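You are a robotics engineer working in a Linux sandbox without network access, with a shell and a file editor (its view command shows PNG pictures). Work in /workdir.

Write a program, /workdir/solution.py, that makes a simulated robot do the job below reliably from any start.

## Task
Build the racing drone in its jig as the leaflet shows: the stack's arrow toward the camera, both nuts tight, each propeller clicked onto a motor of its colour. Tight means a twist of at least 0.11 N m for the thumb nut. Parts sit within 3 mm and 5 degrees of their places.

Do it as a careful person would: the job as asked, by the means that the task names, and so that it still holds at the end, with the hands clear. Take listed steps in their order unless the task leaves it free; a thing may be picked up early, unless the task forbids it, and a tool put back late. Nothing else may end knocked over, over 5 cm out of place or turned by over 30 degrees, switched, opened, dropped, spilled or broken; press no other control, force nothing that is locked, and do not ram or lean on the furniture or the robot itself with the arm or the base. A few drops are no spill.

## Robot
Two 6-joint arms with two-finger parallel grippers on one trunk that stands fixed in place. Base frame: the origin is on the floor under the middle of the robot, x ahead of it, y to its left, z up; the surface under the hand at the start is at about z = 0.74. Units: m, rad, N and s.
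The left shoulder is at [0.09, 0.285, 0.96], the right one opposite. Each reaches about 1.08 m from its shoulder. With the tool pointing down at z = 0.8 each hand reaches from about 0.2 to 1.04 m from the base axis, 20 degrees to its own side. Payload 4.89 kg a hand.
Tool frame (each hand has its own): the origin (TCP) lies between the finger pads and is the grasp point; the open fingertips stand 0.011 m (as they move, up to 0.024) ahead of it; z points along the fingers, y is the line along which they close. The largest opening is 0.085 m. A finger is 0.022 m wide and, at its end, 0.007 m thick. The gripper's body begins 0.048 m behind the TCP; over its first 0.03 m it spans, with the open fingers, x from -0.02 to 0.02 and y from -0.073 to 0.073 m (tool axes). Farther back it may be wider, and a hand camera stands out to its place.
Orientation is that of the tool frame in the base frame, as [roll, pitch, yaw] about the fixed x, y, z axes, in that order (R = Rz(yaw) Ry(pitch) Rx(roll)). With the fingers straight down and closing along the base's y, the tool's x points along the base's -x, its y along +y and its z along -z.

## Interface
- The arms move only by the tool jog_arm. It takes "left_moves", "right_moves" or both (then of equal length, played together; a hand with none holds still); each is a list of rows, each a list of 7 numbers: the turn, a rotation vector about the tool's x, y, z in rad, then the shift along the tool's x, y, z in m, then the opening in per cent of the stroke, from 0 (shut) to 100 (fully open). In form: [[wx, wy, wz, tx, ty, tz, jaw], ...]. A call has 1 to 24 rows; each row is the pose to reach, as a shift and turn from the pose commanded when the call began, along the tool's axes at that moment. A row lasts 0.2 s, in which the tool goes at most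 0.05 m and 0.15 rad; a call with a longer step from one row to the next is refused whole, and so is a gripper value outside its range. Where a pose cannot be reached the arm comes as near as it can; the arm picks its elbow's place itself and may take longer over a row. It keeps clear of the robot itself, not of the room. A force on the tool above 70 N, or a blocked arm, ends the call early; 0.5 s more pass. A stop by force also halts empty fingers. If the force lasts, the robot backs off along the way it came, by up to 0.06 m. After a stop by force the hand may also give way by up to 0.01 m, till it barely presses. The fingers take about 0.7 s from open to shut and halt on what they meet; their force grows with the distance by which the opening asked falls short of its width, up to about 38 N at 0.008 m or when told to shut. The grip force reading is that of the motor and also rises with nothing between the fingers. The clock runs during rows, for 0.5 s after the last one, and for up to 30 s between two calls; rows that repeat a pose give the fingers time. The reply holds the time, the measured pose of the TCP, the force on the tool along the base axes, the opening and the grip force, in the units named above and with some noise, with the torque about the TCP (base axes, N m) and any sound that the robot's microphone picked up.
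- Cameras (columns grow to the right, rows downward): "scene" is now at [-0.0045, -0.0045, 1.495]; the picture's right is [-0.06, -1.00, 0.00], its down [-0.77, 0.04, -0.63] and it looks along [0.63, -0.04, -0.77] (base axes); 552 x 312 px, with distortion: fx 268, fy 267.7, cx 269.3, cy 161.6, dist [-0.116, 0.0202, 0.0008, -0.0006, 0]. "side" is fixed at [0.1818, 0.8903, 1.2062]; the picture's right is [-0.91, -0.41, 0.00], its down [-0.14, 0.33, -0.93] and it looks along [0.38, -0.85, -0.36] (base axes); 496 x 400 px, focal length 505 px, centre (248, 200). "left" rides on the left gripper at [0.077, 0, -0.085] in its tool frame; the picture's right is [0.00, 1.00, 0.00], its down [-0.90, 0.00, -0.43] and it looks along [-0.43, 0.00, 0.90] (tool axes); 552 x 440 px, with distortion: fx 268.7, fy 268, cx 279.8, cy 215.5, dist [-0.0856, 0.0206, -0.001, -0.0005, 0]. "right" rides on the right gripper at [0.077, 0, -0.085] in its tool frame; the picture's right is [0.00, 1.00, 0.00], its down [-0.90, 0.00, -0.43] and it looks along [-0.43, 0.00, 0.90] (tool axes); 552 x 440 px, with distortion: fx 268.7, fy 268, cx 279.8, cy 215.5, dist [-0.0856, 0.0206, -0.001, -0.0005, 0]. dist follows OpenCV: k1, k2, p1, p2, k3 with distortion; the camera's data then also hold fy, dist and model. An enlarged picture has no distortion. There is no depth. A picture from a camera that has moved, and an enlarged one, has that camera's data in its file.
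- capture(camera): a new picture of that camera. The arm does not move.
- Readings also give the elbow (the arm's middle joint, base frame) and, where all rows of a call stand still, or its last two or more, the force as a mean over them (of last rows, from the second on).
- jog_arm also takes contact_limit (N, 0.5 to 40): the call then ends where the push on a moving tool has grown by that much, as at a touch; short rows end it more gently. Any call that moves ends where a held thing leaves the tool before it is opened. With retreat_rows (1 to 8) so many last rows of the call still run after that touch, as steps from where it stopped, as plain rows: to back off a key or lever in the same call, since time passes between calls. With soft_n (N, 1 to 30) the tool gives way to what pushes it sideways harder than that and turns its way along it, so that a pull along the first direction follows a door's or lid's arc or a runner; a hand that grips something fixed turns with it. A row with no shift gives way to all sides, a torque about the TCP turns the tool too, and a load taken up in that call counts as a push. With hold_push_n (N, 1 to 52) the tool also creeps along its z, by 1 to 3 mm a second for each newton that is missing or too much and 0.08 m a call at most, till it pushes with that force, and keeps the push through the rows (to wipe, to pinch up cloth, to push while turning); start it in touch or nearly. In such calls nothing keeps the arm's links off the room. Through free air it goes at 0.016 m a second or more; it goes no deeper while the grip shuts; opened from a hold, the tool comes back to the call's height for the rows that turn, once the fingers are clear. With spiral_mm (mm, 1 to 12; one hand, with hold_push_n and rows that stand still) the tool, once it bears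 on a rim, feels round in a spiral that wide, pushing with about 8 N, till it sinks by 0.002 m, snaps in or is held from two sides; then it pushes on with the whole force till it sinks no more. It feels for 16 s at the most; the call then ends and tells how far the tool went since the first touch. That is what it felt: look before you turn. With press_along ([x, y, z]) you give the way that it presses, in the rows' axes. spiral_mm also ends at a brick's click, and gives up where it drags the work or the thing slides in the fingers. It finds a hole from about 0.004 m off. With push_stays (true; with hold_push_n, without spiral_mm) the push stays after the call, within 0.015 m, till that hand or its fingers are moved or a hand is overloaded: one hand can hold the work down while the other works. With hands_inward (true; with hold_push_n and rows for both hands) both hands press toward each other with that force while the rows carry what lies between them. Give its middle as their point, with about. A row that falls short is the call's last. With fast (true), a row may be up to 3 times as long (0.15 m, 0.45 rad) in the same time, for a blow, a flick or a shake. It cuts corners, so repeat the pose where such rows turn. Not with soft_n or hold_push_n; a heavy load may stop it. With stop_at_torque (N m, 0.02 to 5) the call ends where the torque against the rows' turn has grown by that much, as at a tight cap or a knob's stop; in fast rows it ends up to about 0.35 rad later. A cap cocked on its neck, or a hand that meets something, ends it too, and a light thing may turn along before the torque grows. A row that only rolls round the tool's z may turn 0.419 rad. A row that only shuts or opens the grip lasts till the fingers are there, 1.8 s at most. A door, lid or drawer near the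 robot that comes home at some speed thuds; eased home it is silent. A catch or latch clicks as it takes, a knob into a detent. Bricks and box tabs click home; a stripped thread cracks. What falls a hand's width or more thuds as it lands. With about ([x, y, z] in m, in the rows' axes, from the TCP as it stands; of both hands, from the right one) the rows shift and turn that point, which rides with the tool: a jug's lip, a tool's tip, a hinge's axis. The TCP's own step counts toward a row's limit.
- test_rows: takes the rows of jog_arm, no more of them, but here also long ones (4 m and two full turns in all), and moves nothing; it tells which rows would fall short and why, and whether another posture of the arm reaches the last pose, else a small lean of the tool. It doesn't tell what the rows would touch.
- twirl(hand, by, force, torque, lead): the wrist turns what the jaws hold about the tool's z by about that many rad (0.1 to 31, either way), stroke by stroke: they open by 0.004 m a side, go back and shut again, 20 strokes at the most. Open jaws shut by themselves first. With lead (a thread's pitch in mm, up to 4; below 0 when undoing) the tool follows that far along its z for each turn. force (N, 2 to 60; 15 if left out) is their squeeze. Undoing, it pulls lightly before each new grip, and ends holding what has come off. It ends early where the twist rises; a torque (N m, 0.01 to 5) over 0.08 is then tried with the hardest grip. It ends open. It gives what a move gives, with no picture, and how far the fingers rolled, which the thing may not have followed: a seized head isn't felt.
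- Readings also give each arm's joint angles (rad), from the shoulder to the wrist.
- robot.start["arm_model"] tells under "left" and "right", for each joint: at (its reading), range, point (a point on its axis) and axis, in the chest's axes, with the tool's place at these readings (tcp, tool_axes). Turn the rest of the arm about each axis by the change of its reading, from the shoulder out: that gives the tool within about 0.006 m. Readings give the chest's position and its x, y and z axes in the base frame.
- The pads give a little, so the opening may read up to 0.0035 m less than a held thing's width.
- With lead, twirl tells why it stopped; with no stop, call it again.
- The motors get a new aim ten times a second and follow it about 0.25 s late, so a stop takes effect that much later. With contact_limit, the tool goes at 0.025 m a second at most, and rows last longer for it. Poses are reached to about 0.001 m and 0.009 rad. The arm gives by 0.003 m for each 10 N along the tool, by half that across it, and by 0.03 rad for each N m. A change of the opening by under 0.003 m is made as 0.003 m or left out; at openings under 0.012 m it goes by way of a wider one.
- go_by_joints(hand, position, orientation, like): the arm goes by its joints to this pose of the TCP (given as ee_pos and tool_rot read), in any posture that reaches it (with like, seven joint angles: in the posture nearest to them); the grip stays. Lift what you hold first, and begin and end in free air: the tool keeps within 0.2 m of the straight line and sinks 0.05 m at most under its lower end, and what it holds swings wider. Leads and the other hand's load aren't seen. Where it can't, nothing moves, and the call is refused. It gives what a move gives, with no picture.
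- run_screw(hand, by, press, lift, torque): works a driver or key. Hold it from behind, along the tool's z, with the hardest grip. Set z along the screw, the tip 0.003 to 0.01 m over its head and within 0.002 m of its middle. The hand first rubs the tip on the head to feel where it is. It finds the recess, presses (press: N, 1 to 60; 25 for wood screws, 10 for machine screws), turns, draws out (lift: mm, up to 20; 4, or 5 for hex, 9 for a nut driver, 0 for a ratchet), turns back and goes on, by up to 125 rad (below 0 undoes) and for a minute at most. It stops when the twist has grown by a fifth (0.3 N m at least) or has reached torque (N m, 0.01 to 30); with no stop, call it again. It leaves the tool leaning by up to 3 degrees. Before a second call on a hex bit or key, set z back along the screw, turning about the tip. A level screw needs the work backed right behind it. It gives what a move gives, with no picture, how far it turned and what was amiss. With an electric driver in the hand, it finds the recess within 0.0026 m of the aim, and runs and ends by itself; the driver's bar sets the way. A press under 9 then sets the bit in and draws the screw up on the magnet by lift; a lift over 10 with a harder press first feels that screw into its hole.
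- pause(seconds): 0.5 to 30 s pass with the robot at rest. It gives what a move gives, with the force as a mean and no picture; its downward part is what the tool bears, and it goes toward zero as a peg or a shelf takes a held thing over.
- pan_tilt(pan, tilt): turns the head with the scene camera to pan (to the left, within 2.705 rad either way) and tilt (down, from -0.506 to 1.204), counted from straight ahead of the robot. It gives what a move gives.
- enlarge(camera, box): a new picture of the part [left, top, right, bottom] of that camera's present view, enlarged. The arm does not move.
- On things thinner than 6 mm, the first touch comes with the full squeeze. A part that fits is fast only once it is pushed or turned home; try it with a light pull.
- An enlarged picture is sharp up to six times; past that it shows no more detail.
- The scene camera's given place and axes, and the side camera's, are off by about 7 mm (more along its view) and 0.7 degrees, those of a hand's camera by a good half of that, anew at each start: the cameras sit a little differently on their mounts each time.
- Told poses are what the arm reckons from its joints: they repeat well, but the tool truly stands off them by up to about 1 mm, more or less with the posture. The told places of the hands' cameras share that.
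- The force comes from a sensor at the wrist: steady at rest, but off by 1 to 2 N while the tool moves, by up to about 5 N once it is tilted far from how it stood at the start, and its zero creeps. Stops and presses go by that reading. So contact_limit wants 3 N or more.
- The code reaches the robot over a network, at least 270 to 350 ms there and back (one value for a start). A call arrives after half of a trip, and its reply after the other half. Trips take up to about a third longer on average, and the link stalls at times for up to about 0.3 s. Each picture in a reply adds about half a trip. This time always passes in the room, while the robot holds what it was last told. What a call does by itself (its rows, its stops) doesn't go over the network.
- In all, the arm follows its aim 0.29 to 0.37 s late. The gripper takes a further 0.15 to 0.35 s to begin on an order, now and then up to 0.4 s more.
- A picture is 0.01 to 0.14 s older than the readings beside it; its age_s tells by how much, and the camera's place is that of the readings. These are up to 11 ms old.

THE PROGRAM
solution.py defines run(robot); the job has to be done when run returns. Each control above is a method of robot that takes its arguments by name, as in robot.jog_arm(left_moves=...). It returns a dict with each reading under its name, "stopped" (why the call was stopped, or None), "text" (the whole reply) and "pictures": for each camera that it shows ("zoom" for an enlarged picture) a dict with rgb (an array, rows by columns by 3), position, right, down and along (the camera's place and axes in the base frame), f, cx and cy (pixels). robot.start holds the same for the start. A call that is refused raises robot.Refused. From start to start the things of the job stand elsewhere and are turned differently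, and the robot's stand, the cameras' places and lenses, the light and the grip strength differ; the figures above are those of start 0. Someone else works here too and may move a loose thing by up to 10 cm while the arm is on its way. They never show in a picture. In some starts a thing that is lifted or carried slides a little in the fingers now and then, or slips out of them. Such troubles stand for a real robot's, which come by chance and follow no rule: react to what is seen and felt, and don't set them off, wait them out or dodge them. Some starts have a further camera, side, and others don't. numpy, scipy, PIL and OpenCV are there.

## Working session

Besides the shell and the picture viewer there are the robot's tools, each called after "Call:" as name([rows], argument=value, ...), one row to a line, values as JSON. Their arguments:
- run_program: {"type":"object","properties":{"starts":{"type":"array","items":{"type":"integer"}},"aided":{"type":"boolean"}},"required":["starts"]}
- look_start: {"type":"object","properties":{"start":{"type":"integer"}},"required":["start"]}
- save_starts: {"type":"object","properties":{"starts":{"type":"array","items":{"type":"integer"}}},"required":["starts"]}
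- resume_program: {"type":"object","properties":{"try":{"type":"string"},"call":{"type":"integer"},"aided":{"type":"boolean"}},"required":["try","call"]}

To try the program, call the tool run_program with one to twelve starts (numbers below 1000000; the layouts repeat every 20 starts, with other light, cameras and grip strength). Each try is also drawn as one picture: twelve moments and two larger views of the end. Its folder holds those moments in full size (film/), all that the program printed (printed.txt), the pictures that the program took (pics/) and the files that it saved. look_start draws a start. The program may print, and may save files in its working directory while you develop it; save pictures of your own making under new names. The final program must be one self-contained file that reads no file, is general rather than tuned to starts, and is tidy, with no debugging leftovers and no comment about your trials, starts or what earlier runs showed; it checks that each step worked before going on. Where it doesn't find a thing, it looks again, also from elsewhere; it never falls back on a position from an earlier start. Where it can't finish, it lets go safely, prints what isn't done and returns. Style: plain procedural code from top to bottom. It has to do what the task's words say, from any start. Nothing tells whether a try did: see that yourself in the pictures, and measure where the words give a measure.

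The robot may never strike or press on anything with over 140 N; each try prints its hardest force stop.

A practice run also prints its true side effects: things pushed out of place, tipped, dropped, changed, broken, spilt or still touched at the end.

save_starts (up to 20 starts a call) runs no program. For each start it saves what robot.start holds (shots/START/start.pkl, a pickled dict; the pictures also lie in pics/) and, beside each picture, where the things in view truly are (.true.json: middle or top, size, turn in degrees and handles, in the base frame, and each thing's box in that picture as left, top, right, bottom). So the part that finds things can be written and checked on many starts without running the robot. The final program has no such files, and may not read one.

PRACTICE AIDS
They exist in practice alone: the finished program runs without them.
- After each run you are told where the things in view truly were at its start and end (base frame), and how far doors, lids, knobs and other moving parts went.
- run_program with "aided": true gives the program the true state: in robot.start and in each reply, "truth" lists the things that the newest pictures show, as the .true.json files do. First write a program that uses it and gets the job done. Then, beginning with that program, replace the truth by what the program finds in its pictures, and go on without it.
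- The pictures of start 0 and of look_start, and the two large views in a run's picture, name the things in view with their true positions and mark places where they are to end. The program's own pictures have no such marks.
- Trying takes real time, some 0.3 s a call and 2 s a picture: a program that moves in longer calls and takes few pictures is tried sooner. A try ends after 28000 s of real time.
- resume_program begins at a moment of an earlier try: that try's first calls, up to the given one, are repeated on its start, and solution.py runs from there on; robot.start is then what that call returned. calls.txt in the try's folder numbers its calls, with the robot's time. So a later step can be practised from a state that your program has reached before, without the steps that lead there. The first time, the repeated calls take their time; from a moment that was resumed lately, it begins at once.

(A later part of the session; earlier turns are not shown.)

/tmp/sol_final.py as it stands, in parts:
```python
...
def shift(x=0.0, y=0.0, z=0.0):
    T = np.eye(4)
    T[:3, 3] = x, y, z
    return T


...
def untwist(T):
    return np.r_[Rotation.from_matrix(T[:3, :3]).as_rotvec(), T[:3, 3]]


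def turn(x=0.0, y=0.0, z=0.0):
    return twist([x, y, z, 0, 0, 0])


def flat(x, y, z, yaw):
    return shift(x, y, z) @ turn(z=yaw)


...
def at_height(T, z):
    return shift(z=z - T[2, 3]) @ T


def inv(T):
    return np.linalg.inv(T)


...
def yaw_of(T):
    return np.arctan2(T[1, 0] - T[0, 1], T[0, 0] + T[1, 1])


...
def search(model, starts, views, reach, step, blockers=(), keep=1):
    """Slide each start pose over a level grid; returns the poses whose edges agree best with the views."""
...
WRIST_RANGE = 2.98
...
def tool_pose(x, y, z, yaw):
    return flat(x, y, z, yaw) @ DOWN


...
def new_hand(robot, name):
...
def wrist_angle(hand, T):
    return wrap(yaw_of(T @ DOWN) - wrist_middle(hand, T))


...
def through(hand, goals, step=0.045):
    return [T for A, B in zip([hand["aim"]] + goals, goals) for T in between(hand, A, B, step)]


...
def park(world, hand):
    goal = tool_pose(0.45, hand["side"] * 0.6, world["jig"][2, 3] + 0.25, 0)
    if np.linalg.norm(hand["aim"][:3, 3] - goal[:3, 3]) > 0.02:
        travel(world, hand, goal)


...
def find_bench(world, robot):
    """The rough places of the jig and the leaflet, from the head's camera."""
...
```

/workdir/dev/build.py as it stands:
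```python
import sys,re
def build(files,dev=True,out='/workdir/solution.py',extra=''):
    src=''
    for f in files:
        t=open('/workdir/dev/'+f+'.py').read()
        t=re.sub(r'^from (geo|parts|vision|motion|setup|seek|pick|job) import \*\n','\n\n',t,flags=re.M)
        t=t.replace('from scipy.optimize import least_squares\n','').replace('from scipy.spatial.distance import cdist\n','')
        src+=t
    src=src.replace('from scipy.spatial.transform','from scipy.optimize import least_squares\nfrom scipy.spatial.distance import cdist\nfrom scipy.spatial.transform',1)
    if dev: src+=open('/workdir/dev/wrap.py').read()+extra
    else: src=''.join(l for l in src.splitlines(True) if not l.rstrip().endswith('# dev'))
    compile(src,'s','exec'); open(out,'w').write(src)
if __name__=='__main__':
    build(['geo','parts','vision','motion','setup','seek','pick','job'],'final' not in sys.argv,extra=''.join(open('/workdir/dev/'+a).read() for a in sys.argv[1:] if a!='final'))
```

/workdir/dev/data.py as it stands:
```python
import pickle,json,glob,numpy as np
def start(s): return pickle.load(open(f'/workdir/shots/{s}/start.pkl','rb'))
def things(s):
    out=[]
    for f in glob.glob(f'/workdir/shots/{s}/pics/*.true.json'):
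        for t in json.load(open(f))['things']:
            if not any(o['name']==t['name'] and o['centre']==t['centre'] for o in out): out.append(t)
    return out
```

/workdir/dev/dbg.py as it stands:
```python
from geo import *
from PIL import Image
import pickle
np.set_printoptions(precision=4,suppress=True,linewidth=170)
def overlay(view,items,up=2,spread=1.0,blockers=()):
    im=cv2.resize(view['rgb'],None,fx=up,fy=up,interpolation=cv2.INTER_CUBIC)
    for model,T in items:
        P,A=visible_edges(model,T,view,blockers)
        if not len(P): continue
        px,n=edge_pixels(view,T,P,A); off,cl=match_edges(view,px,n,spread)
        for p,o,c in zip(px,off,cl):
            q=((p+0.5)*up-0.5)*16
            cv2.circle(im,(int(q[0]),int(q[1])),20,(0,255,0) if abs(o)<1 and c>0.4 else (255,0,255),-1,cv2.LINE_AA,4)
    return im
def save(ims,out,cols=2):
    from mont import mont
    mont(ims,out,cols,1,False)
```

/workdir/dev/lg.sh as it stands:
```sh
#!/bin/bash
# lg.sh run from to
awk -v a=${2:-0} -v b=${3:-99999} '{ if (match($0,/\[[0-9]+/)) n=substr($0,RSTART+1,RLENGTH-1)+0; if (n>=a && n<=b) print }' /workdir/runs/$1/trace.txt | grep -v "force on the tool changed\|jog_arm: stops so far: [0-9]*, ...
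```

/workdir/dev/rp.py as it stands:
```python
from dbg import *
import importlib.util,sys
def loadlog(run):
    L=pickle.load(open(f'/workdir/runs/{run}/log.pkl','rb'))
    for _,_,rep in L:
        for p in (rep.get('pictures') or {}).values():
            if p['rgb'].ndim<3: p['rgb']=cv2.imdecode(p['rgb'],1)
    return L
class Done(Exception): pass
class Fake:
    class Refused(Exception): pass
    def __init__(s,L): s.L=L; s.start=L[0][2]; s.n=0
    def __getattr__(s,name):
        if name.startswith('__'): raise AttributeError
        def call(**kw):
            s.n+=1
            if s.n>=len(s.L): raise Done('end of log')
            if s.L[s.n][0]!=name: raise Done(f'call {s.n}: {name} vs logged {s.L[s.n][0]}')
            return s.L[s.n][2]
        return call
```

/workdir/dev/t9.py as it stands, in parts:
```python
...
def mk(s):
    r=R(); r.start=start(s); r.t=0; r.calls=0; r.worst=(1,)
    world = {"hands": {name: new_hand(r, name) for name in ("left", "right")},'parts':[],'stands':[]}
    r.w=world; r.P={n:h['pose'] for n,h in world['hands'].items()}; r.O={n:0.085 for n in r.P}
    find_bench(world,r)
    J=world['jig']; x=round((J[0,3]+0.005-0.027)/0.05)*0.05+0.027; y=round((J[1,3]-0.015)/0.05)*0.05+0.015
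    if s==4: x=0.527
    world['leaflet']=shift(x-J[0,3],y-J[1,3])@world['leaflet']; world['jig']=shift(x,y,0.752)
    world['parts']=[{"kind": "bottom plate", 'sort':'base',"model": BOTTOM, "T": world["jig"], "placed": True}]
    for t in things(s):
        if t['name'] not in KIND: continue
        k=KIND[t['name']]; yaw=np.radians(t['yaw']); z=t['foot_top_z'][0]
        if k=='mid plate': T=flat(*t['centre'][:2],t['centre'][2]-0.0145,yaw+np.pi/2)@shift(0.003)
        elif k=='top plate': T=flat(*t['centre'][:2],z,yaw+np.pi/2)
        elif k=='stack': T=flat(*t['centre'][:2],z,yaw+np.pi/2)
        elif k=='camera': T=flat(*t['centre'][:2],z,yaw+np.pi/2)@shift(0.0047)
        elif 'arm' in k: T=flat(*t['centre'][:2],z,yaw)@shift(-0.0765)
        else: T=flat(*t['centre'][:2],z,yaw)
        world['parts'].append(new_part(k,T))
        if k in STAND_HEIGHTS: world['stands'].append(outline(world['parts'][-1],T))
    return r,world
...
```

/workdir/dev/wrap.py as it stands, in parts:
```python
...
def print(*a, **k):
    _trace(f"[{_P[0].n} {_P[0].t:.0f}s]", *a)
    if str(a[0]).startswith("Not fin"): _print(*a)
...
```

View /tmp/m1.png

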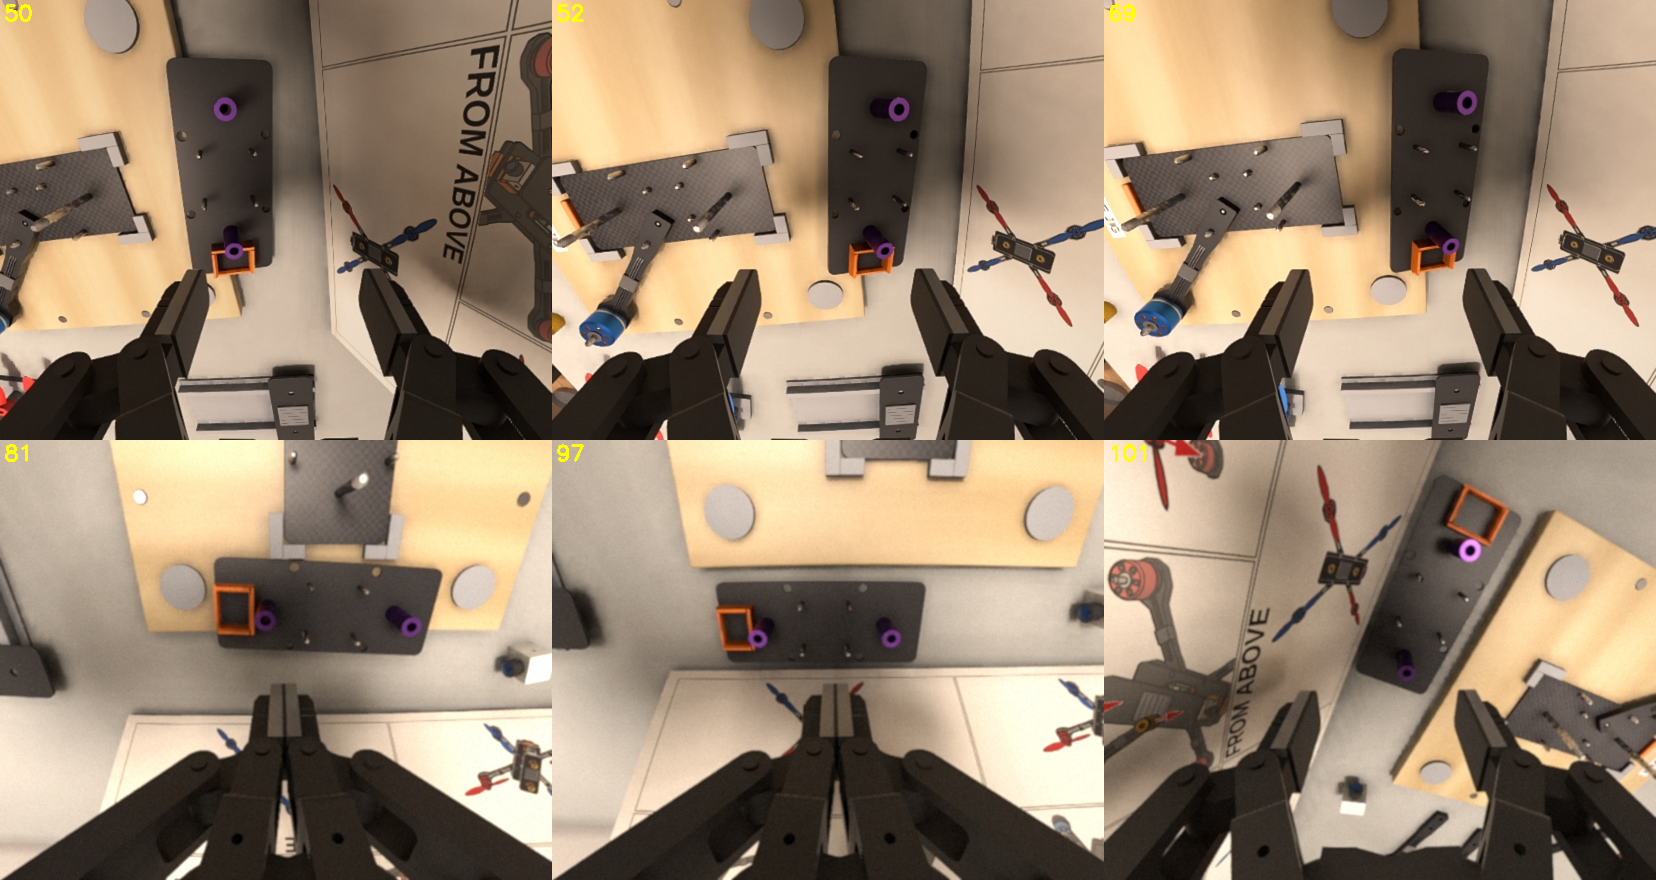

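```bash
cd /workdir/dev; for s in 0 2 5 13 15; do echo == $s; ./lg.sh 009_start$s | grep "fix\|mid plate\|missed\|touched\|SLIP\|GONE\|pressed\|heard\|aside" | grep -v anchor | head -22 | cut -c1-140; done; grep -h "force on the tool changed" ../runs/009_start0/trace.txt | head -2; for s in 0 2 5 13 15; do ./lg.sh 009_start$s | awk '/lowered to/{printf "%s ",$5} /seated\?/{s=$0; sub(/.*seated\? /,"",s); sub(/\] \[[^\[]*$/,"",s); print "|",s}' | head -11 > /tmp/l$s; done; paste /tmp/l0 /tmp/l2 | cut -c1-200; paste /tmp/l5 /tmp/l15 | cut -c1-200
```

```text
== 0
[8 20s] fix [ 4.86 2.05 2.1 -0.68 2.31 -2.69 626.8 15.15 752.46 -3.42] rms 0.34
[20 48s] fix [ -1.32 -1.56 -5.62 6.79 1.83 0.73 627.73 14.97 752.2 2.94] rms 0.33
[24 55s] seen mid plate [[0.747, -0.235]] [0.34, 0.35, 0.38, 0.83]
[126 262s] locate mid plate [0.34, 0.86, 0.86, 0.86] [-0.1326 -0.0702 -2.002 0.7462 -0.2358 0.7525]
[126 262s] take mid plate right cost 0.3 gap 0.0035 [ 0. -0. 0. 0. 0. 0.016] [ 0.7472 -0.2341 0.7682]
[151 320s] seated? mid plate 0.84 [[0.4, 0.5, 0.2], [0.4, -0.1, 0.3]] [ 0.001 -0.001 -0.008]
[151 320s] done: mid plate
[301 931s] pressed 20 -1.4 [-2.5 -1.4 20.2] False
[302] jog_arm: heard: snap
[302 933s] pressed 35 -2.3 [-5.4 -4.7 35. ] False
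[303 936s] pressed 50 -2.4 [-8.7 -4.2 48.8] False
[325] jog_arm: heard: pop
[327 966s] aside blue propeller 0.025 [ 0.198 -0.461 0.772 0.519 -0.355 0.764]
[356 1017s] aside blue propeller 0.025 [ 0. 0.003 0.797 0.549 -0.365 0.762]
[385 1067s] aside blue propeller 0.025 [-0.01 0.02 0.793 0.55 -0.365 0.762]
[414 1118s] aside blue propeller 0.025 [-0.006 0.015 0.789 0.549 -0.365 0.763]
[443 1168s] aside blue propeller 0.025 [ 0.002 0.016 0.797 0.55 -0.365 0.762]
[472 1218s] aside blue propeller 0.025 [-0.004 0.003 0.789 0.528 -0.346 0.763]
== 2
[8 21s] fix [ -1.73 3.42 -0.71 -3.31 -1.02 3.74 577.47 -135.22 752.25 -5.47] rms 0.48
[20 48s] fix [ -1.01 -0.72 -1. 0.74 0.25 0.7 577.14 -135.81 751.54 -4.96] rms 0.56
[24 54s] seen mid plate [[0.618, -0.249]] [0.78, 0.81, 0.81, 0.82, 0.92]
[49 116s] locate mid plate [0.88, 0.88, 0.88] [-0.0014 -0.0035 -0.5162 0.6182 -0.249 0.752 ]
[49 116s] take mid plate right cost 14.9 gap 0.005 [ 0. -0. 0. 0. 0. 0.016] [ 0.6182 -0.249 0.7678]
[51 124s] touched 0.9 [ 0.5 -0.5 0.3]
[55 131s] aside mid plate 0.027 [-0.008 0.003 -0.516 0.615 -0.516 0.76 ]
[143 311s] locate mid plate [0.91, 0.91, 0.91] [-0.0001 0. -0.5167 0.615 -0.5164 0.7403]
[147 318s] locate mid plate [0.88, 0.89, 0.89] [-0.0029 0.0007 -0.5174 0.6151 -0.5163 0.7403]
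[147 318s] take mid plate right cost 0.1 gap 0.005 [ 0. -0. 0. 0. 0. 0.02] [ 0.6151 -0.5163 0.7594]
[163 352s] SLIPPED mid plate [ 0.579 -0.1396 0.8051] 0.039
[170 360s] locate mid plate [0.86, 0.86, 0.86, 0.86] [ 0.0008 -0.003 -0.0039 0.5774 -0.1349 0.7612]
[174 371s] locate mid plate [0.84, 0.84, 0.84, 0.84] [-0.0006 -0.0024 -0.0038 0.5775 -0.1347 0.7612]
[174 371s] take mid plate right cost 0.9 gap 0.005 [ 0. -0. 0. 0. 0. 0.016] [ 0.5775 -0.1347 0.777 ]
[193 414s] seated? mid plate 0.83 [[0.5, 0.0, -0.1], [0.5, -0.1, 0.3]] [-0.002 -0.005 -0.001]
[193 414s] done: mid plate
[336] jog_arm: heard: snap
[336 994s] pressed 20 -0.9 [-4. -2.5 20.9] False
[337 997s] pressed 35 -1.0 [-7.3 -3.6 34. ] False
[338 999s] pressed 50 -1.1 [-8.1 -4.8 49.4] False
[351 1018s] SLIPPED blue propeller [ 0.5321 -0.22 0.8365] 0.0
[371] jog_arm: heard: pop
== 5
[8 20s] fix [ -0.22 -3.78 6.2 2.06 -2.95 -9.94 477.21 -85.94 752.39 -14.7 ] rms 0.67
[20 47s] fix [ 8.84 2.73 -11.5 -0.6 1.85 0.03 476.77 -86.52 750.9 6.11] rms 0.49
[24 53s] seen mid plate [[0.579, -0.372]] [0.31, 0.35, 0.44, 0.82, 0.85]
[123 251s] locate mid plate [0.85, 0.85, 0.85, 0.85] [-0. 0.0022 -1.5836 0.5792 -0.3718 0.7522]
[123 251s] take mid plate right cost 0.3 gap 0.005 [ 0. -0. 0. 0. 0. 0.016] [ 0.5792 -0.3718 0.768 ]
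[151 310s] seated? mid plate 0.73 [[0.4, 0.2, 0.0], [0.4, 0.1, -0.2]] [-0. 0.003 -0.001]
[151 310s] done: mid plate
[309] jog_arm: heard: snap
[309 916s] pressed 20 -0.4 [-4.5 -2. 17.6] False
[310 919s] pressed 35 -0.5 [-7.3 -3.3 34.9] False
[311 921s] pressed 50 -0.7 [-9. -5.2 51.4] False
[324 939s] SLIPPED blue propeller [ 0.4336 -0.1715 0.8345] 0.0
[347] jog_arm: heard: pop
[349 974s] aside blue propeller 0.029 [ 0.003 -0.428 0.006 0.402 -0.267 0.764]
[378 1018s] aside blue propeller 0.03 [-0.002 0.009 0.781 0.359 -0.287 0.762]
[407 1062s] aside blue propeller 0.03 [ 0.006 -0.001 0.774 0.358 -0.288 0.762]
[436 1108s] aside blue propeller 0.029 [ 0.003 0.007 0.785 0.319 -0.287 0.761]
[465 1153s] aside blue propeller 0.028 [-0.004 0. 1.568 0.318 -0.267 0.762]
== 13
[8 22s] fix [ -1.12 -3.39 2.43 -0.06 1.2 -6.57 426.81 -135.39 751.17 1.92] rms 0.48
[20 50s] fix [ 1.31 3.88 4.85 -4.76 0.26 4.76 426.45 -134.46 752.47 5.74] rms 0.43
[24 58s] seen mid plate [[0.267, -0.163]] [0.34, 0.49, 0.54, 0.61, 0.66]
[29 85s] locate mid plate [0.23, 0.74, 0.74, 0.74] [ 0.0617 -0.1111 -1.0493 0.2672 -0.1626 0.7458]
[29 85s] take mid plate right cost 2.1 gap 0.0035 [ 0. -0. 3.142 -0.005 0. 0.019] [ 0.2624 -0.1582 0.7647]
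[34 103s] aside mid plate 0.022 [ 0.002 0.012 2.091 0.506 -0.53 0.759]
[95 222s] SLIPPED blue arm [ 0.4358 -0.0085 0.8035] 0.0
[155 352s] locate mid plate [0.89, 0.89, 0.9] [ 0.073 0.0878 -1.0268 0.5095 -0.5338 0.7465]
[159 361s] locate mid plate [0.87, 0.87, 0.87] [ 0.0768 0.0883 -1.0281 0.5094 -0.5337 0.7468]
[159 361s] take mid plate right cost 0.2 gap 0.005 [ 0. -0. 0. 0. 0. 0.016] [ 0.51 -0.5353 0.7625]
[184 413s] seated? mid plate 0.8 [[-0.2, -0.6, 0.0], [-0.2, -0.2, 0.1]] [-0.001 -0.001 0.005]
[184 413s] done: mid plate
[287 597s] SLIPPED top plate [ 0.4423 -0.1481 0.8306] 0.0118
[363 747s] aside top plate 0.023 [ 0.011 -0.012 -0.006 0.508 -0.534 0.76 ]
[378 782s] missed 0.0319
[393 808s] GONE top plate [ 0.5089 -0.5348 0.7793] 0.0319
[489 1021s] aside top plate 0.023 [ 0. -0.005 -0.004 0.508 -0.534 0.762]
== 15
[8 20s] fix [ -2.85 1.81 4.22 3.87 -0.48 -5.04 526.96 14.9 751.7 -0.05] rms 0.38
[20 46s] fix [ 2.59 7.58 -2.71 3.44 -1.42 6.28 526.8 14.38 751.49 -2.01] rms 0.45
[24 52s] seen mid plate [[0.747, -0.281]] [0.33, 0.37, 0.4, 0.4, 0.9]
[32 83s] aside red propeller 0.031 [-0.001 0. 1.027 0.366 -0.285 0.762]
[142 280s] locate mid plate [0.84, 0.84, 0.84, 0.84] [ 0.0043 0.004 -1.4116 0.7477 -0.2809 0.7399]
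[142 280s] take mid plate right cost 0.3 gap 0.005 [ 0. -0. 0. 0. 0. 0.02] [ 0.7477 -0.2809 0.7593]
[167 334s] seated? mid plate 0.82 [[0.5, 0.2, 0.3], [0.5, -0.0, 0.2]] [ 0. 0.001 -0.003]
[167 334s] done: mid plate
[312 918s] pressed 20 -0.4 [-2.3 -2.3 18.6] False
[313] jog_arm: heard: snap
[313 921s] pressed 35 -1.4 [-5.1 -5.2 33.5] False
[314 923s] pressed 50 -1.5 [-9.2 -8.1 51.6] False
[333] jog_arm: heard: pop
[338 951s] aside blue propeller 0.029 [ 0.132 -0.294 0.798 0.558 -0.194 0.765]
[367 997s] aside blue propeller 0.029 [-0.002 0.005 0.784 0.566 -0.185 0.762]
[396 1042s] aside blue propeller 0.029 [-0.001 0.002 0.79 0.566 -0.185 0.762]
[425 1087s] aside blue propeller 0.027 [-0.001 -0.004 0.79 0.547 -0.245 0.762]
[86]    jog_arm: stopped in row 7 (left hand): the force on the tool changed by as much as was asked; the commanded pose now lies on the row's line, as far along as the tool got
[89]    jog_arm: stopped in row 4 (left hand): the force on the tool changed by as much as was asked; the commanded pose now lies on the row's line, as far along as the tool got
-0.0 | blue arm 0.86 [[-0.0, 0.0, -0.6], [-0.0, 0.0, -0.5]	-0.0 | blue arm 0.73 [[0.2, -0.1, -0.1], [0.2, -0.0, -0.2]
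0.5 | red arm 0.86 [[0.4, -0.1, 0.0], [0.3, -0.2, 0.1]	0.4 | red arm 0.73 [[0.2, -0.4, -0.0], [0.1, -0.5, 0.0]
10.2 0.8 | blue arm 0.81 [[-0.1, -0.1, -0.0], [-0.0, -0.2, -0.0]	10.3 1.0 | blue arm 0.62 [[0.0, -0.1, -0.8], [-0.0, -0.0, -0.7]
10.5 0.1 | red arm 0.88 [[-0.3, -0.3, 0.5], [-0.2, -0.2, 0.4]	0.4 | red arm 0.7 [[0.6, -0.4, 1.2], [0.5, -0.4, 1.0]
29.5 0.7 | mid plate 0.84 [[0.4, 0.5, 0.2], [0.4, -0.1, 0.3]	23.9 0.4 | mid plate 0.83 [[0.5, 0.0, -0.1], [0.5, -0.1, 0.3]
0.0 | stack 0.96 [[-0.2, -0.3, 0.7], [-0.1, -0.4, 0.7]	0.2 | stack 0.78 [[-0.7, -0.2, 1.1], [-0.6, -0.3, 0.5]
-0.2 | camera 0.95 [[0.4, -0.2, 0.2], [0.3, -0.2, 0.3]	-0.2 | camera 0.92 [[-0.2, 0.2, 0.6], [0.0, 0.0, 0.5]
2.8 0.3 | top plate 0.86 [[0.5, -0.4, 0.3], [0.5, -0.0, 0.3]	-0.8 | top plate 0.77 [[0.2, 0.1, -1.0], [0.2, -0.2, -0.7]
5.2 | nut 0.83 [[0.8, 0.0, 0.5]	7.0 | nut 0.75 [[0.3, 0.4, -0.8]
5.5 | nut 0.76 [[0.3, 0.2, 0.5]	3.5 | nut 0.76 [[1.0, 0.0, -1.0]
2.2 | blue propeller 0.66 [[-0.3, -0.3, 0.8]	0.2 | blue propeller 0.69 [[-0.4, -0.3, 0.6]
-0.0 | blue arm 0.84 [[-0.3, -0.4, -0.1], [-0.2, -0.5, -0.0]	0.5 | blue arm 0.81 [[-0.1, -0.5, -0.1], [-0.1, -0.5, -0.0]
0.5 | red arm 0.85 [[0.3, 0.0, 0.7], [0.3, 0.0, 0.7]	10.3 0.6 | red arm 0.85 [[0.5, -0.3, -0.3], [0.4, -0.3, -0.2]
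0.6 | blue arm 0.81 [[-0.1, 0.1, -0.7], [0.1, 0.0, -0.5]	0.8 | blue arm 0.8 [[0.2, 0.1, -0.5], [0.2, 0.1, -0.4]
11.0 0.3 | red arm 0.89 [[-0.2, -0.0, 0.6], [-0.3, -0.1, 0.5]	10.7 10.5 0.3 | red arm 0.88 [[0.1, 0.3, 0.1], [0.1, 0.2, 0.1]
36.4 29.5 0.8 | mid plate 0.73 [[0.4, 0.2, 0.0], [0.4, 0.1, -0.2]	28.9 0.1 | mid plate 0.82 [[0.5, 0.2, 0.3], [0.5, -0.0, 0.2]
0.1 | stack 0.83 [[0.4, -0.1, 0.6], [0.6, -0.2, 0.5]	-0.1 | stack 0.87 [[-0.0, 0.2, 0.7], [0.1, 0.1, 0.6]
0.6 | camera 0.89 [[0.4, -0.2, 0.0], [0.4, -0.2, 0.2]	-0.2 | camera 0.94 [[-0.4, -0.1, 0.3], [-0.4, -0.1, 0.3]
2.1 1.8 -0.9 | top plate 0.77 [[0.4, 0.1, -1.1], [0.4, 0.2, -1.0]	0.1 | top plate 0.8 [[0.4, -0.0, 0.1], [0.4, -0.2, 0.2]
5.8 | nut 0.68 [[0.3, 0.1, -0.6]	5.0 | nut 0.84 [[1.2, 0.3, 0.4]
2.9 | nut 0.74 [[0.9, -0.0, -1.2]	4.2 | nut 0.8 [[0.4, -0.3, 0.0]
0.5 | blue propeller 0.64 [[-0.3, -0.3, 0.8]	1.3 | blue propeller 0.56 [[-0.1, -0.1, 0.1]
```

```bash
cd /workdir/dev; cat > x_reach.py <<'E'
def _run(robot):
    world = {"hands": {name: new_hand(robot, name) for name in ("left", "right")}, "parts": [], "stands": []}
    find_bench(world, robot)
    for h in world["hands"].values(): park(world, h)
    first = True
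    for name, hand in world["hands"].items():
        for z in (0.765, 0.84):
            for y in np.arange(-0.5, 0.51, 0.1):
                poses = [tool_pose(x, y, z, 0) for x in np.arange(0.4, 0.17, -0.01)]
                poses = [T @ turn(z=0) for T in poses]
                rows = [[*map(float, untwist(inv(hand["aim"]) @ T)), 0.0] for T in [tool_pose(0.45, y, 0.9, 0)] + poses]
                try: r = robot.test_rows(**{name + "_moves": rows[:24]})
                except robot.Refused as e: print(name, z, round(y, 2), "refused", e); continue
                print(name, z, round(y, 2), r["text"][:700].replace("\n", " | "))
E
python3 build.py x_reach.py
python3 - <<'E'
from data import *
import numpy as np
for s in range(20):
    o=[]
    for t in things(s):
        c=t['centre']
        for n,b in(('L',0.285),('R',-0.285)):
            r=np.hypot(c[0]-0.09,c[1]-b)
            if r<0.25: o.append(f"{t['name']} {n} {r:.3f} yaw{t['yaw']:.0f}")
    if o: print(s,o)
E
```

```text
1 ['red racing propeller R 0.218 yaw108', 'thumb nut L 0.204 yaw-103']
7 ['blue motor arm L 0.243 yaw-105', 'red racing propeller R 0.239 yaw87']
9 ['red racing propeller R 0.211 yaw97']
12 ['red racing propeller R 0.235 yaw125']
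13 ['mid plate R 0.214 yaw-150', 'red racing propeller R 0.234 yaw72', 'thumb nut R 0.146 yaw143']
14 ['red racing propeller R 0.209 yaw78', 'thumb nut R 0.230 yaw-103']
17 ['red racing propeller R 0.225 yaw99']
19 ['red motor arm L 0.160 yaw72', 'flight camera L 0.248 yaw-30', 'red racing propeller R 0.229 yaw130']
```

Call:
run_program(starts=[13])

```text
start 13: the program ran to its end; ended at 24 s after 46 calls; force stops 0; side effects: none; picture: runs/010_start13/film.png
truly, at the start (base frame, m): red motor arm middle [0.268, 0.09, 0.756], turned 98.0 degrees; blue motor arm middle [0.334, 0.228, 0.756], turned 22.0 degrees; red motor arm middle [0.445, 0.081, 0.756], turned -92.0 degrees; blue motor arm middle [0.355, 0.093, 0.756], turned 107.0 degrees; mid plate middle [0.264, -0.16, 0.761], turned -150.0 degrees; top plate middle [0.594, -0.413, 0.754], turned -160.0 degrees; flight stack middle [0.505, 0.071, 0.746], turned -27.0 degrees; flight camera middle [0.585, 0.159, 0.751], turned -40.0 degrees; red racing propeller middle [0.282, -0.418, 0.761], turned 72.0 degrees; blue racing propeller middle [0.363, -0.451, 0.761], turned 65.0 degrees; red racing propeller middle [0.322, -0.434, 0.761], turned 70.0 degrees; blue racing propeller middle [0.404, -0.467, 0.761], turned 68.0 degrees; thumb nut middle [0.482, -0.296, 0.746], turned -48.0 degrees; thumb nut middle [0.236, -0.297, 0.746], turned 143.0 degrees; plate rest middle [0.55, -0.429, 0.746], turned -70.0 degrees; propeller stand middle [0.343, -0.442, 0.751], turned -112.0 degrees
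truly, at the end (base frame, m): red motor arm middle [0.268, 0.09, 0.756], turned 98.0 degrees; blue motor arm middle [0.334, 0.228, 0.756], turned 22.0 degrees; red motor arm middle [0.445, 0.081, 0.756], turned -92.0 degrees; blue motor arm middle [0.355, 0.093, 0.756], turned 107.0 degrees; mid plate middle [0.264, -0.16, 0.761], turned -150.0 degrees; top plate middle [0.594, -0.413, 0.754], turned -160.0 degrees; flight stack middle [0.505, 0.071, 0.746], turned -27.0 degrees; flight camera middle [0.585, 0.159, 0.751], turned -40.0 degrees; red racing propeller middle [0.282, -0.418, 0.761], turned 72.0 degrees; blue racing propeller middle [0.363, -0.451, 0.761], turned 65.0 degrees; red racing propeller middle [0.322, -0.434, 0.761], turned 70.0 degrees; blue racing propeller middle [0.404, -0.467, 0.761], turned 68.0 degrees; thumb nut middle [0.482, -0.296, 0.746], turned -48.0 degrees; thumb nut middle [0.236, -0.297, 0.746], turned 143.0 degrees; propeller stand middle [0.343, -0.442, 0.751], turned -112.0 degrees; plate rest middle [0.55, -0.429, 0.746], turned -70.0 degrees
real 56 cpu 2 sim 6.5 calls 46
```

```bash
cd /workdir/dev; grep "right 0.765 -0.3\|left 0.765 -0.3" ../runs/010_start13/trace.txt; python3 - <<'E'
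from rp import *
import re
L=loadlog('010_start13')
R=[l for l in L if l[0]=='test_rows']
print(R[13][2].keys())
i=0
for n in('left','right'):
  for z in (0.765,0.84):
    o=[]
    for y in np.arange(-0.5,0.51,0.1):
        t=R[i][2]['text']; i+=1
        m=re.search(r'rows? (\d+)',t)
        o.append(f"{y:.1f}:"+(f"{0.42-0.01*int(m.group(1)):.2f}" if m else 'ok'))
    print(n,z,' '.join(o))
E
```

```text
[5 6s] left 0.765 -0.3 left hand would fall short: row 15, 16, 17, 18, 19, 20, 21, 22, 23, 24 (row 15: the arm would meet the other arm; short by 0.011 m and 0.0 rad; no clear posture reaches the last pose from here)
[27 6s] right 0.765 -0.3 right hand would fall short: row 12, 13, 14, 15, 16, 17, 18, 19, 20, 21, 22, 23, 24 (row 12: the arm would meet the robot's body; short by 0.006 m and 0.0 rad; no clear posture reaches the last pose from here; it does with the tool turned by [-0.262, 0.0, 0.0] rad about the base axes)
dict_keys(['stopped', 'text', 'left hand would fall short', 'pictures'])
left 0.765 -0.5:0.41 -0.4:0.32 -0.3:0.27 -0.2:0.20 -0.1:ok -0.0:ok 0.1:ok 0.2:0.22 0.3:0.30 0.4:0.33 0.5:0.31
left 0.84 -0.5:0.41 -0.4:0.29 -0.3:0.33 -0.2:0.22 -0.1:ok -0.0:ok 0.1:ok 0.2:ok 0.3:0.25 0.4:0.29 0.5:0.27
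right 0.765 -0.5:0.31 -0.4:0.33 -0.3:0.30 -0.2:0.21 -0.1:ok -0.0:ok 0.1:ok 0.2:0.20 0.3:0.27 0.4:0.32 0.5:0.41
right 0.84 -0.5:0.27 -0.4:0.29 -0.3:0.25 -0.2:ok -0.1:ok -0.0:ok 0.1:ok 0.2:0.22 0.3:0.33 0.4:0.29 0.5:0.41
```

```bash
cd /workdir/dev; python3 - <<'E'
from data import *
import numpy as np
from parts import *
out=[]
for s in range(20):
    for t in things(s):
        c=t['centre']; yaw=np.radians(t['yaw']); n=t['name']
        if 'arm' in n: T=flat(*c[:2],0.765,yaw)@shift(0.085-0.0765); k='arm'
        elif 'propeller' in n and 'stand' not in n: T=flat(*c[:2],0.782,yaw); k='prop'
        elif 'nut' in n: T=flat(*c[:2],0.769,0); k='nut'
        elif n in('mid plate','top plate','flight stack','flight camera'): T=flat(*c[:2],0.765,yaw+np.pi/2); k=n[-9:]
        else: continue
        if T[0,3]<0.34 and abs(T[1,3])>0.14: out.append((s,k,*[round(float(v),3) for v in (*T[:3,3],yaw_of(T))]))
print(len(out))
open('x_reach.py','w').write(f'_P_={out!r}\n'+'''
def _run(robot):
    world = {"hands": {name: new_hand(robot, name) for name in ("left", "right")}, "parts": [], "stands": []}
    find_bench(world, robot)
    for h in world["hands"].values(): park(world, h)
    for s,k,x,y,z,yaw in _P_:
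        o=[]
        for name, hand in world["hands"].items():
            t=name[0].upper()+':'
            for d in (range(0,360,30) if k=='nut' else (0,180)):
                T=tool_pose(x,y,z,yaw+np.radians(d))
                if abs(wrist_angle(hand,T))>WRIST_RANGE: t+='w'; continue
                poses=through(hand,[at_height(T,0.84)])[::-3][::-1]+[at_height(T,0.81),T]
                rows = [[*map(float, untwist(inv(hand["aim"]) @ T)), 30.0] for T in poses]
                r = robot.test_rows(**{name + "_moves": rows})
                f=r.get(name+" hand would fall short")
                if not f: t+='+'
                else:
                    last=str(len(rows)) in str(f).split('(')[0].replace(',',' ').split()
                    t+='-' if last else '~'
            o.append(t)
        print(s,k,x,y,round(np.degrees(yaw)),*o)
    print(repr(r))
''')
E
python3 build.py x_reach.py
```

```text
20
```

Call:
run_program(starts=[13])

```text
start 13: the program ran to its end; ended at 66 s after 151 calls; force stops 0; side effects: none; picture: runs/011_start13/film.png
truly, at the start (base frame, m): red motor arm middle [0.268, 0.09, 0.756], turned 98.0 degrees; blue motor arm middle [0.334, 0.228, 0.756], turned 22.0 degrees; red motor arm middle [0.445, 0.081, 0.756], turned -92.0 degrees; blue motor arm middle [0.355, 0.093, 0.756], turned 107.0 degrees; mid plate middle [0.264, -0.16, 0.761], turned -150.0 degrees; top plate middle [0.594, -0.413, 0.754], turned -160.0 degrees; flight stack middle [0.505, 0.071, 0.746], turned -27.0 degrees; flight camera middle [0.585, 0.159, 0.751], turned -40.0 degrees; red racing propeller middle [0.282, -0.418, 0.761], turned 72.0 degrees; blue racing propeller middle [0.363, -0.451, 0.761], turned 65.0 degrees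; red racing propeller middle [0.322, -0.434, 0.761], turned 70.0 degrees; blue racing propeller middle [0.404, -0.467, 0.761], turned 68.0 degrees; thumb nut middle [0.482, -0.296, 0.746], turned -48.0 degrees; thumb nut middle [0.236, -0.297, 0.746], turned 143.0 degrees; plate rest middle [0.55, -0.429, 0.746], turned -70.0 degrees; propeller stand middle [0.343, -0.442, 0.751], turned -112.0 degrees
truly, at the end (base frame, m): red motor arm middle [0.268, 0.09, 0.756], turned 98.0 degrees; blue motor arm middle [0.334, 0.228, 0.756], turned 22.0 degrees; red motor arm middle [0.445, 0.081, 0.756], turned -92.0 degrees; blue motor arm middle [0.355, 0.093, 0.756], turned 107.0 degrees; mid plate middle [0.264, -0.16, 0.761], turned -150.0 degrees; top plate middle [0.594, -0.413, 0.754], turned -160.0 degrees; flight stack middle [0.505, 0.071, 0.746], turned -27.0 degrees; flight camera middle [0.585, 0.159, 0.751], turned -40.0 degrees; red racing propeller middle [0.282, -0.418, 0.761], turned 72.0 degrees; blue racing propeller middle [0.363, -0.451, 0.761], turned 65.0 degrees; red racing propeller middle [0.322, -0.434, 0.761], turned 70.0 degrees; blue racing propeller middle [0.404, -0.467, 0.761], turned 68.0 degrees; thumb nut middle [0.482, -0.296, 0.746], turned -48.0 degrees; thumb nut middle [0.236, -0.297, 0.746], turned 143.0 degrees; propeller stand middle [0.343, -0.442, 0.751], turned -112.0 degrees; plate rest middle [0.55, -0.429, 0.746], turned -70.0 degrees
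real 136 cpu 2 sim 6.5 calls 151
```

```bash
cd /workdir/dev; cut -d']' -f2- ../runs/011_start13/trace.txt | cut -c1-500
```

```text
 1 prop 0.299 -0.222 108 L:++ R:++
 1 nut 0.293 0.304 0 L:------w----- R:-~~~+++-w~+-
 5 ght stack 0.321 0.164 0 L:+- R:++
 7 arm 0.321 0.207 -105 L:++ R:++
 7 prop 0.329 -0.295 87 L:++ R:++
 9 ht camera 0.333 0.142 -40 L:++ R:++
 9 prop 0.301 -0.277 97 L:++ R:++
 9 nut 0.335 0.213 0 L:++++++-+++++ R:+++++++-w+++
 12 prop 0.315 -0.354 125 L:w+ R:--
 13 mid plate 0.264 -0.16 -60 L:+w R:++
 13 prop 0.282 -0.418 72 L:-- R:--
 13 prop 0.322 -0.434 70 L:-- R:--
 13 nut 0.236 -0.297 0 L:----w------- R:------w-----
 14 prop 0.299 -0.275 78 L:++ R:++
 14 nut 0.299 -0.381 0 L:----w------- R:-----w------
 17 prop 0.293 -0.189 99 L:++ R:++
 17 prop 0.336 -0.185 97 L:++ R:++
 19 arm 0.249 0.257 72 L:-- R:-w
 19 ht camera 0.329 0.218 60 L:++ R:+w
 19 prop 0.319 -0.299 130 L:-+ R:++
 {'stopped': None, 'text': 'every row is in reach', 'every row is in reach': '', 'pictures': {}}
```

```bash
cd /workdir/dev; python3 - <<'E'
from data import *
import numpy as np
for s in (0,2,8,13,15,19):
    T={t['name']:t for t in things(s)}
    for n in ('plate rest','propeller stand'):
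        if n in T: t=T[n]; print(s,n,t['centre'],t.get('size'),t['yaw'],t['foot_top_z'])
o=[]
for s in range(20):
    T={t['name']:t for t in things(s)}
    if 'plate rest' in T and 'top plate' in T:
        a,b=T['plate rest'],T['top plate']; d=np.subtract(a['centre'],b['centre'])[:2]; y=np.radians(b['yaw'])
        o.append((s,round(1e3*(d@[np.cos(y),np.sin(y)])),round(1e3*(d@[-np.sin(y),np.cos(y)])),round(1e3*d[0])))
print(o)
from rp import *
L=loadlog('010_start13'); print({k:v for k,v in [l for l in L if l[0]=='test_rows'][13][2].items() if k!='text'})
E
```

```text
0 propeller stand [0.556, -0.221, 0.751] [0.044, 0.17, 0.022] -100.0 [0.74, 0.762]
2 plate rest [0.667, -0.394, 0.746] [0.1, 0.144, 0.012] -96.0 [0.74, 0.752]
2 propeller stand [0.47, -0.395, 0.751] [0.044, 0.17, 0.022] -109.0 [0.74, 0.762]
8 plate rest [0.628, -0.353, 0.746] [0.1, 0.144, 0.012] -92.0 [0.74, 0.752]
8 propeller stand [0.425, -0.323, 0.751] [0.044, 0.17, 0.022] -105.0 [0.74, 0.762]
13 plate rest [0.55, -0.429, 0.746] [0.1, 0.144, 0.012] -70.0 [0.74, 0.752]
13 propeller stand [0.343, -0.442, 0.751] [0.044, 0.17, 0.022] -112.0 [0.74, 0.762]
19 plate rest [0.595, -0.212, 0.746] [0.1, 0.144, 0.012] -116.0 [0.74, 0.752]
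[(1, 47, 0, -47), (2, 46, 0, -46), (6, 47, 1, -41), (8, 47, 0, -47), (10, 47, 1, -47), (12, 47, 0, -44), (13, 47, 0, -44), (14, 47, 0, -46), (18, 47, 0, -47), (19, 47, 0, -42)]
{'stopped': None, 'left hand would fall short': 'row 9, 10, 11, 12, 13, 14, 15, 16, 17, 18, 19, 20, 21, 22, 23, 24 (row 9: the arm would meet the other arm; short by 0.004 m and 0.0 rad; no clear posture reaches the last pose from here)', 'pictures': {}}
```

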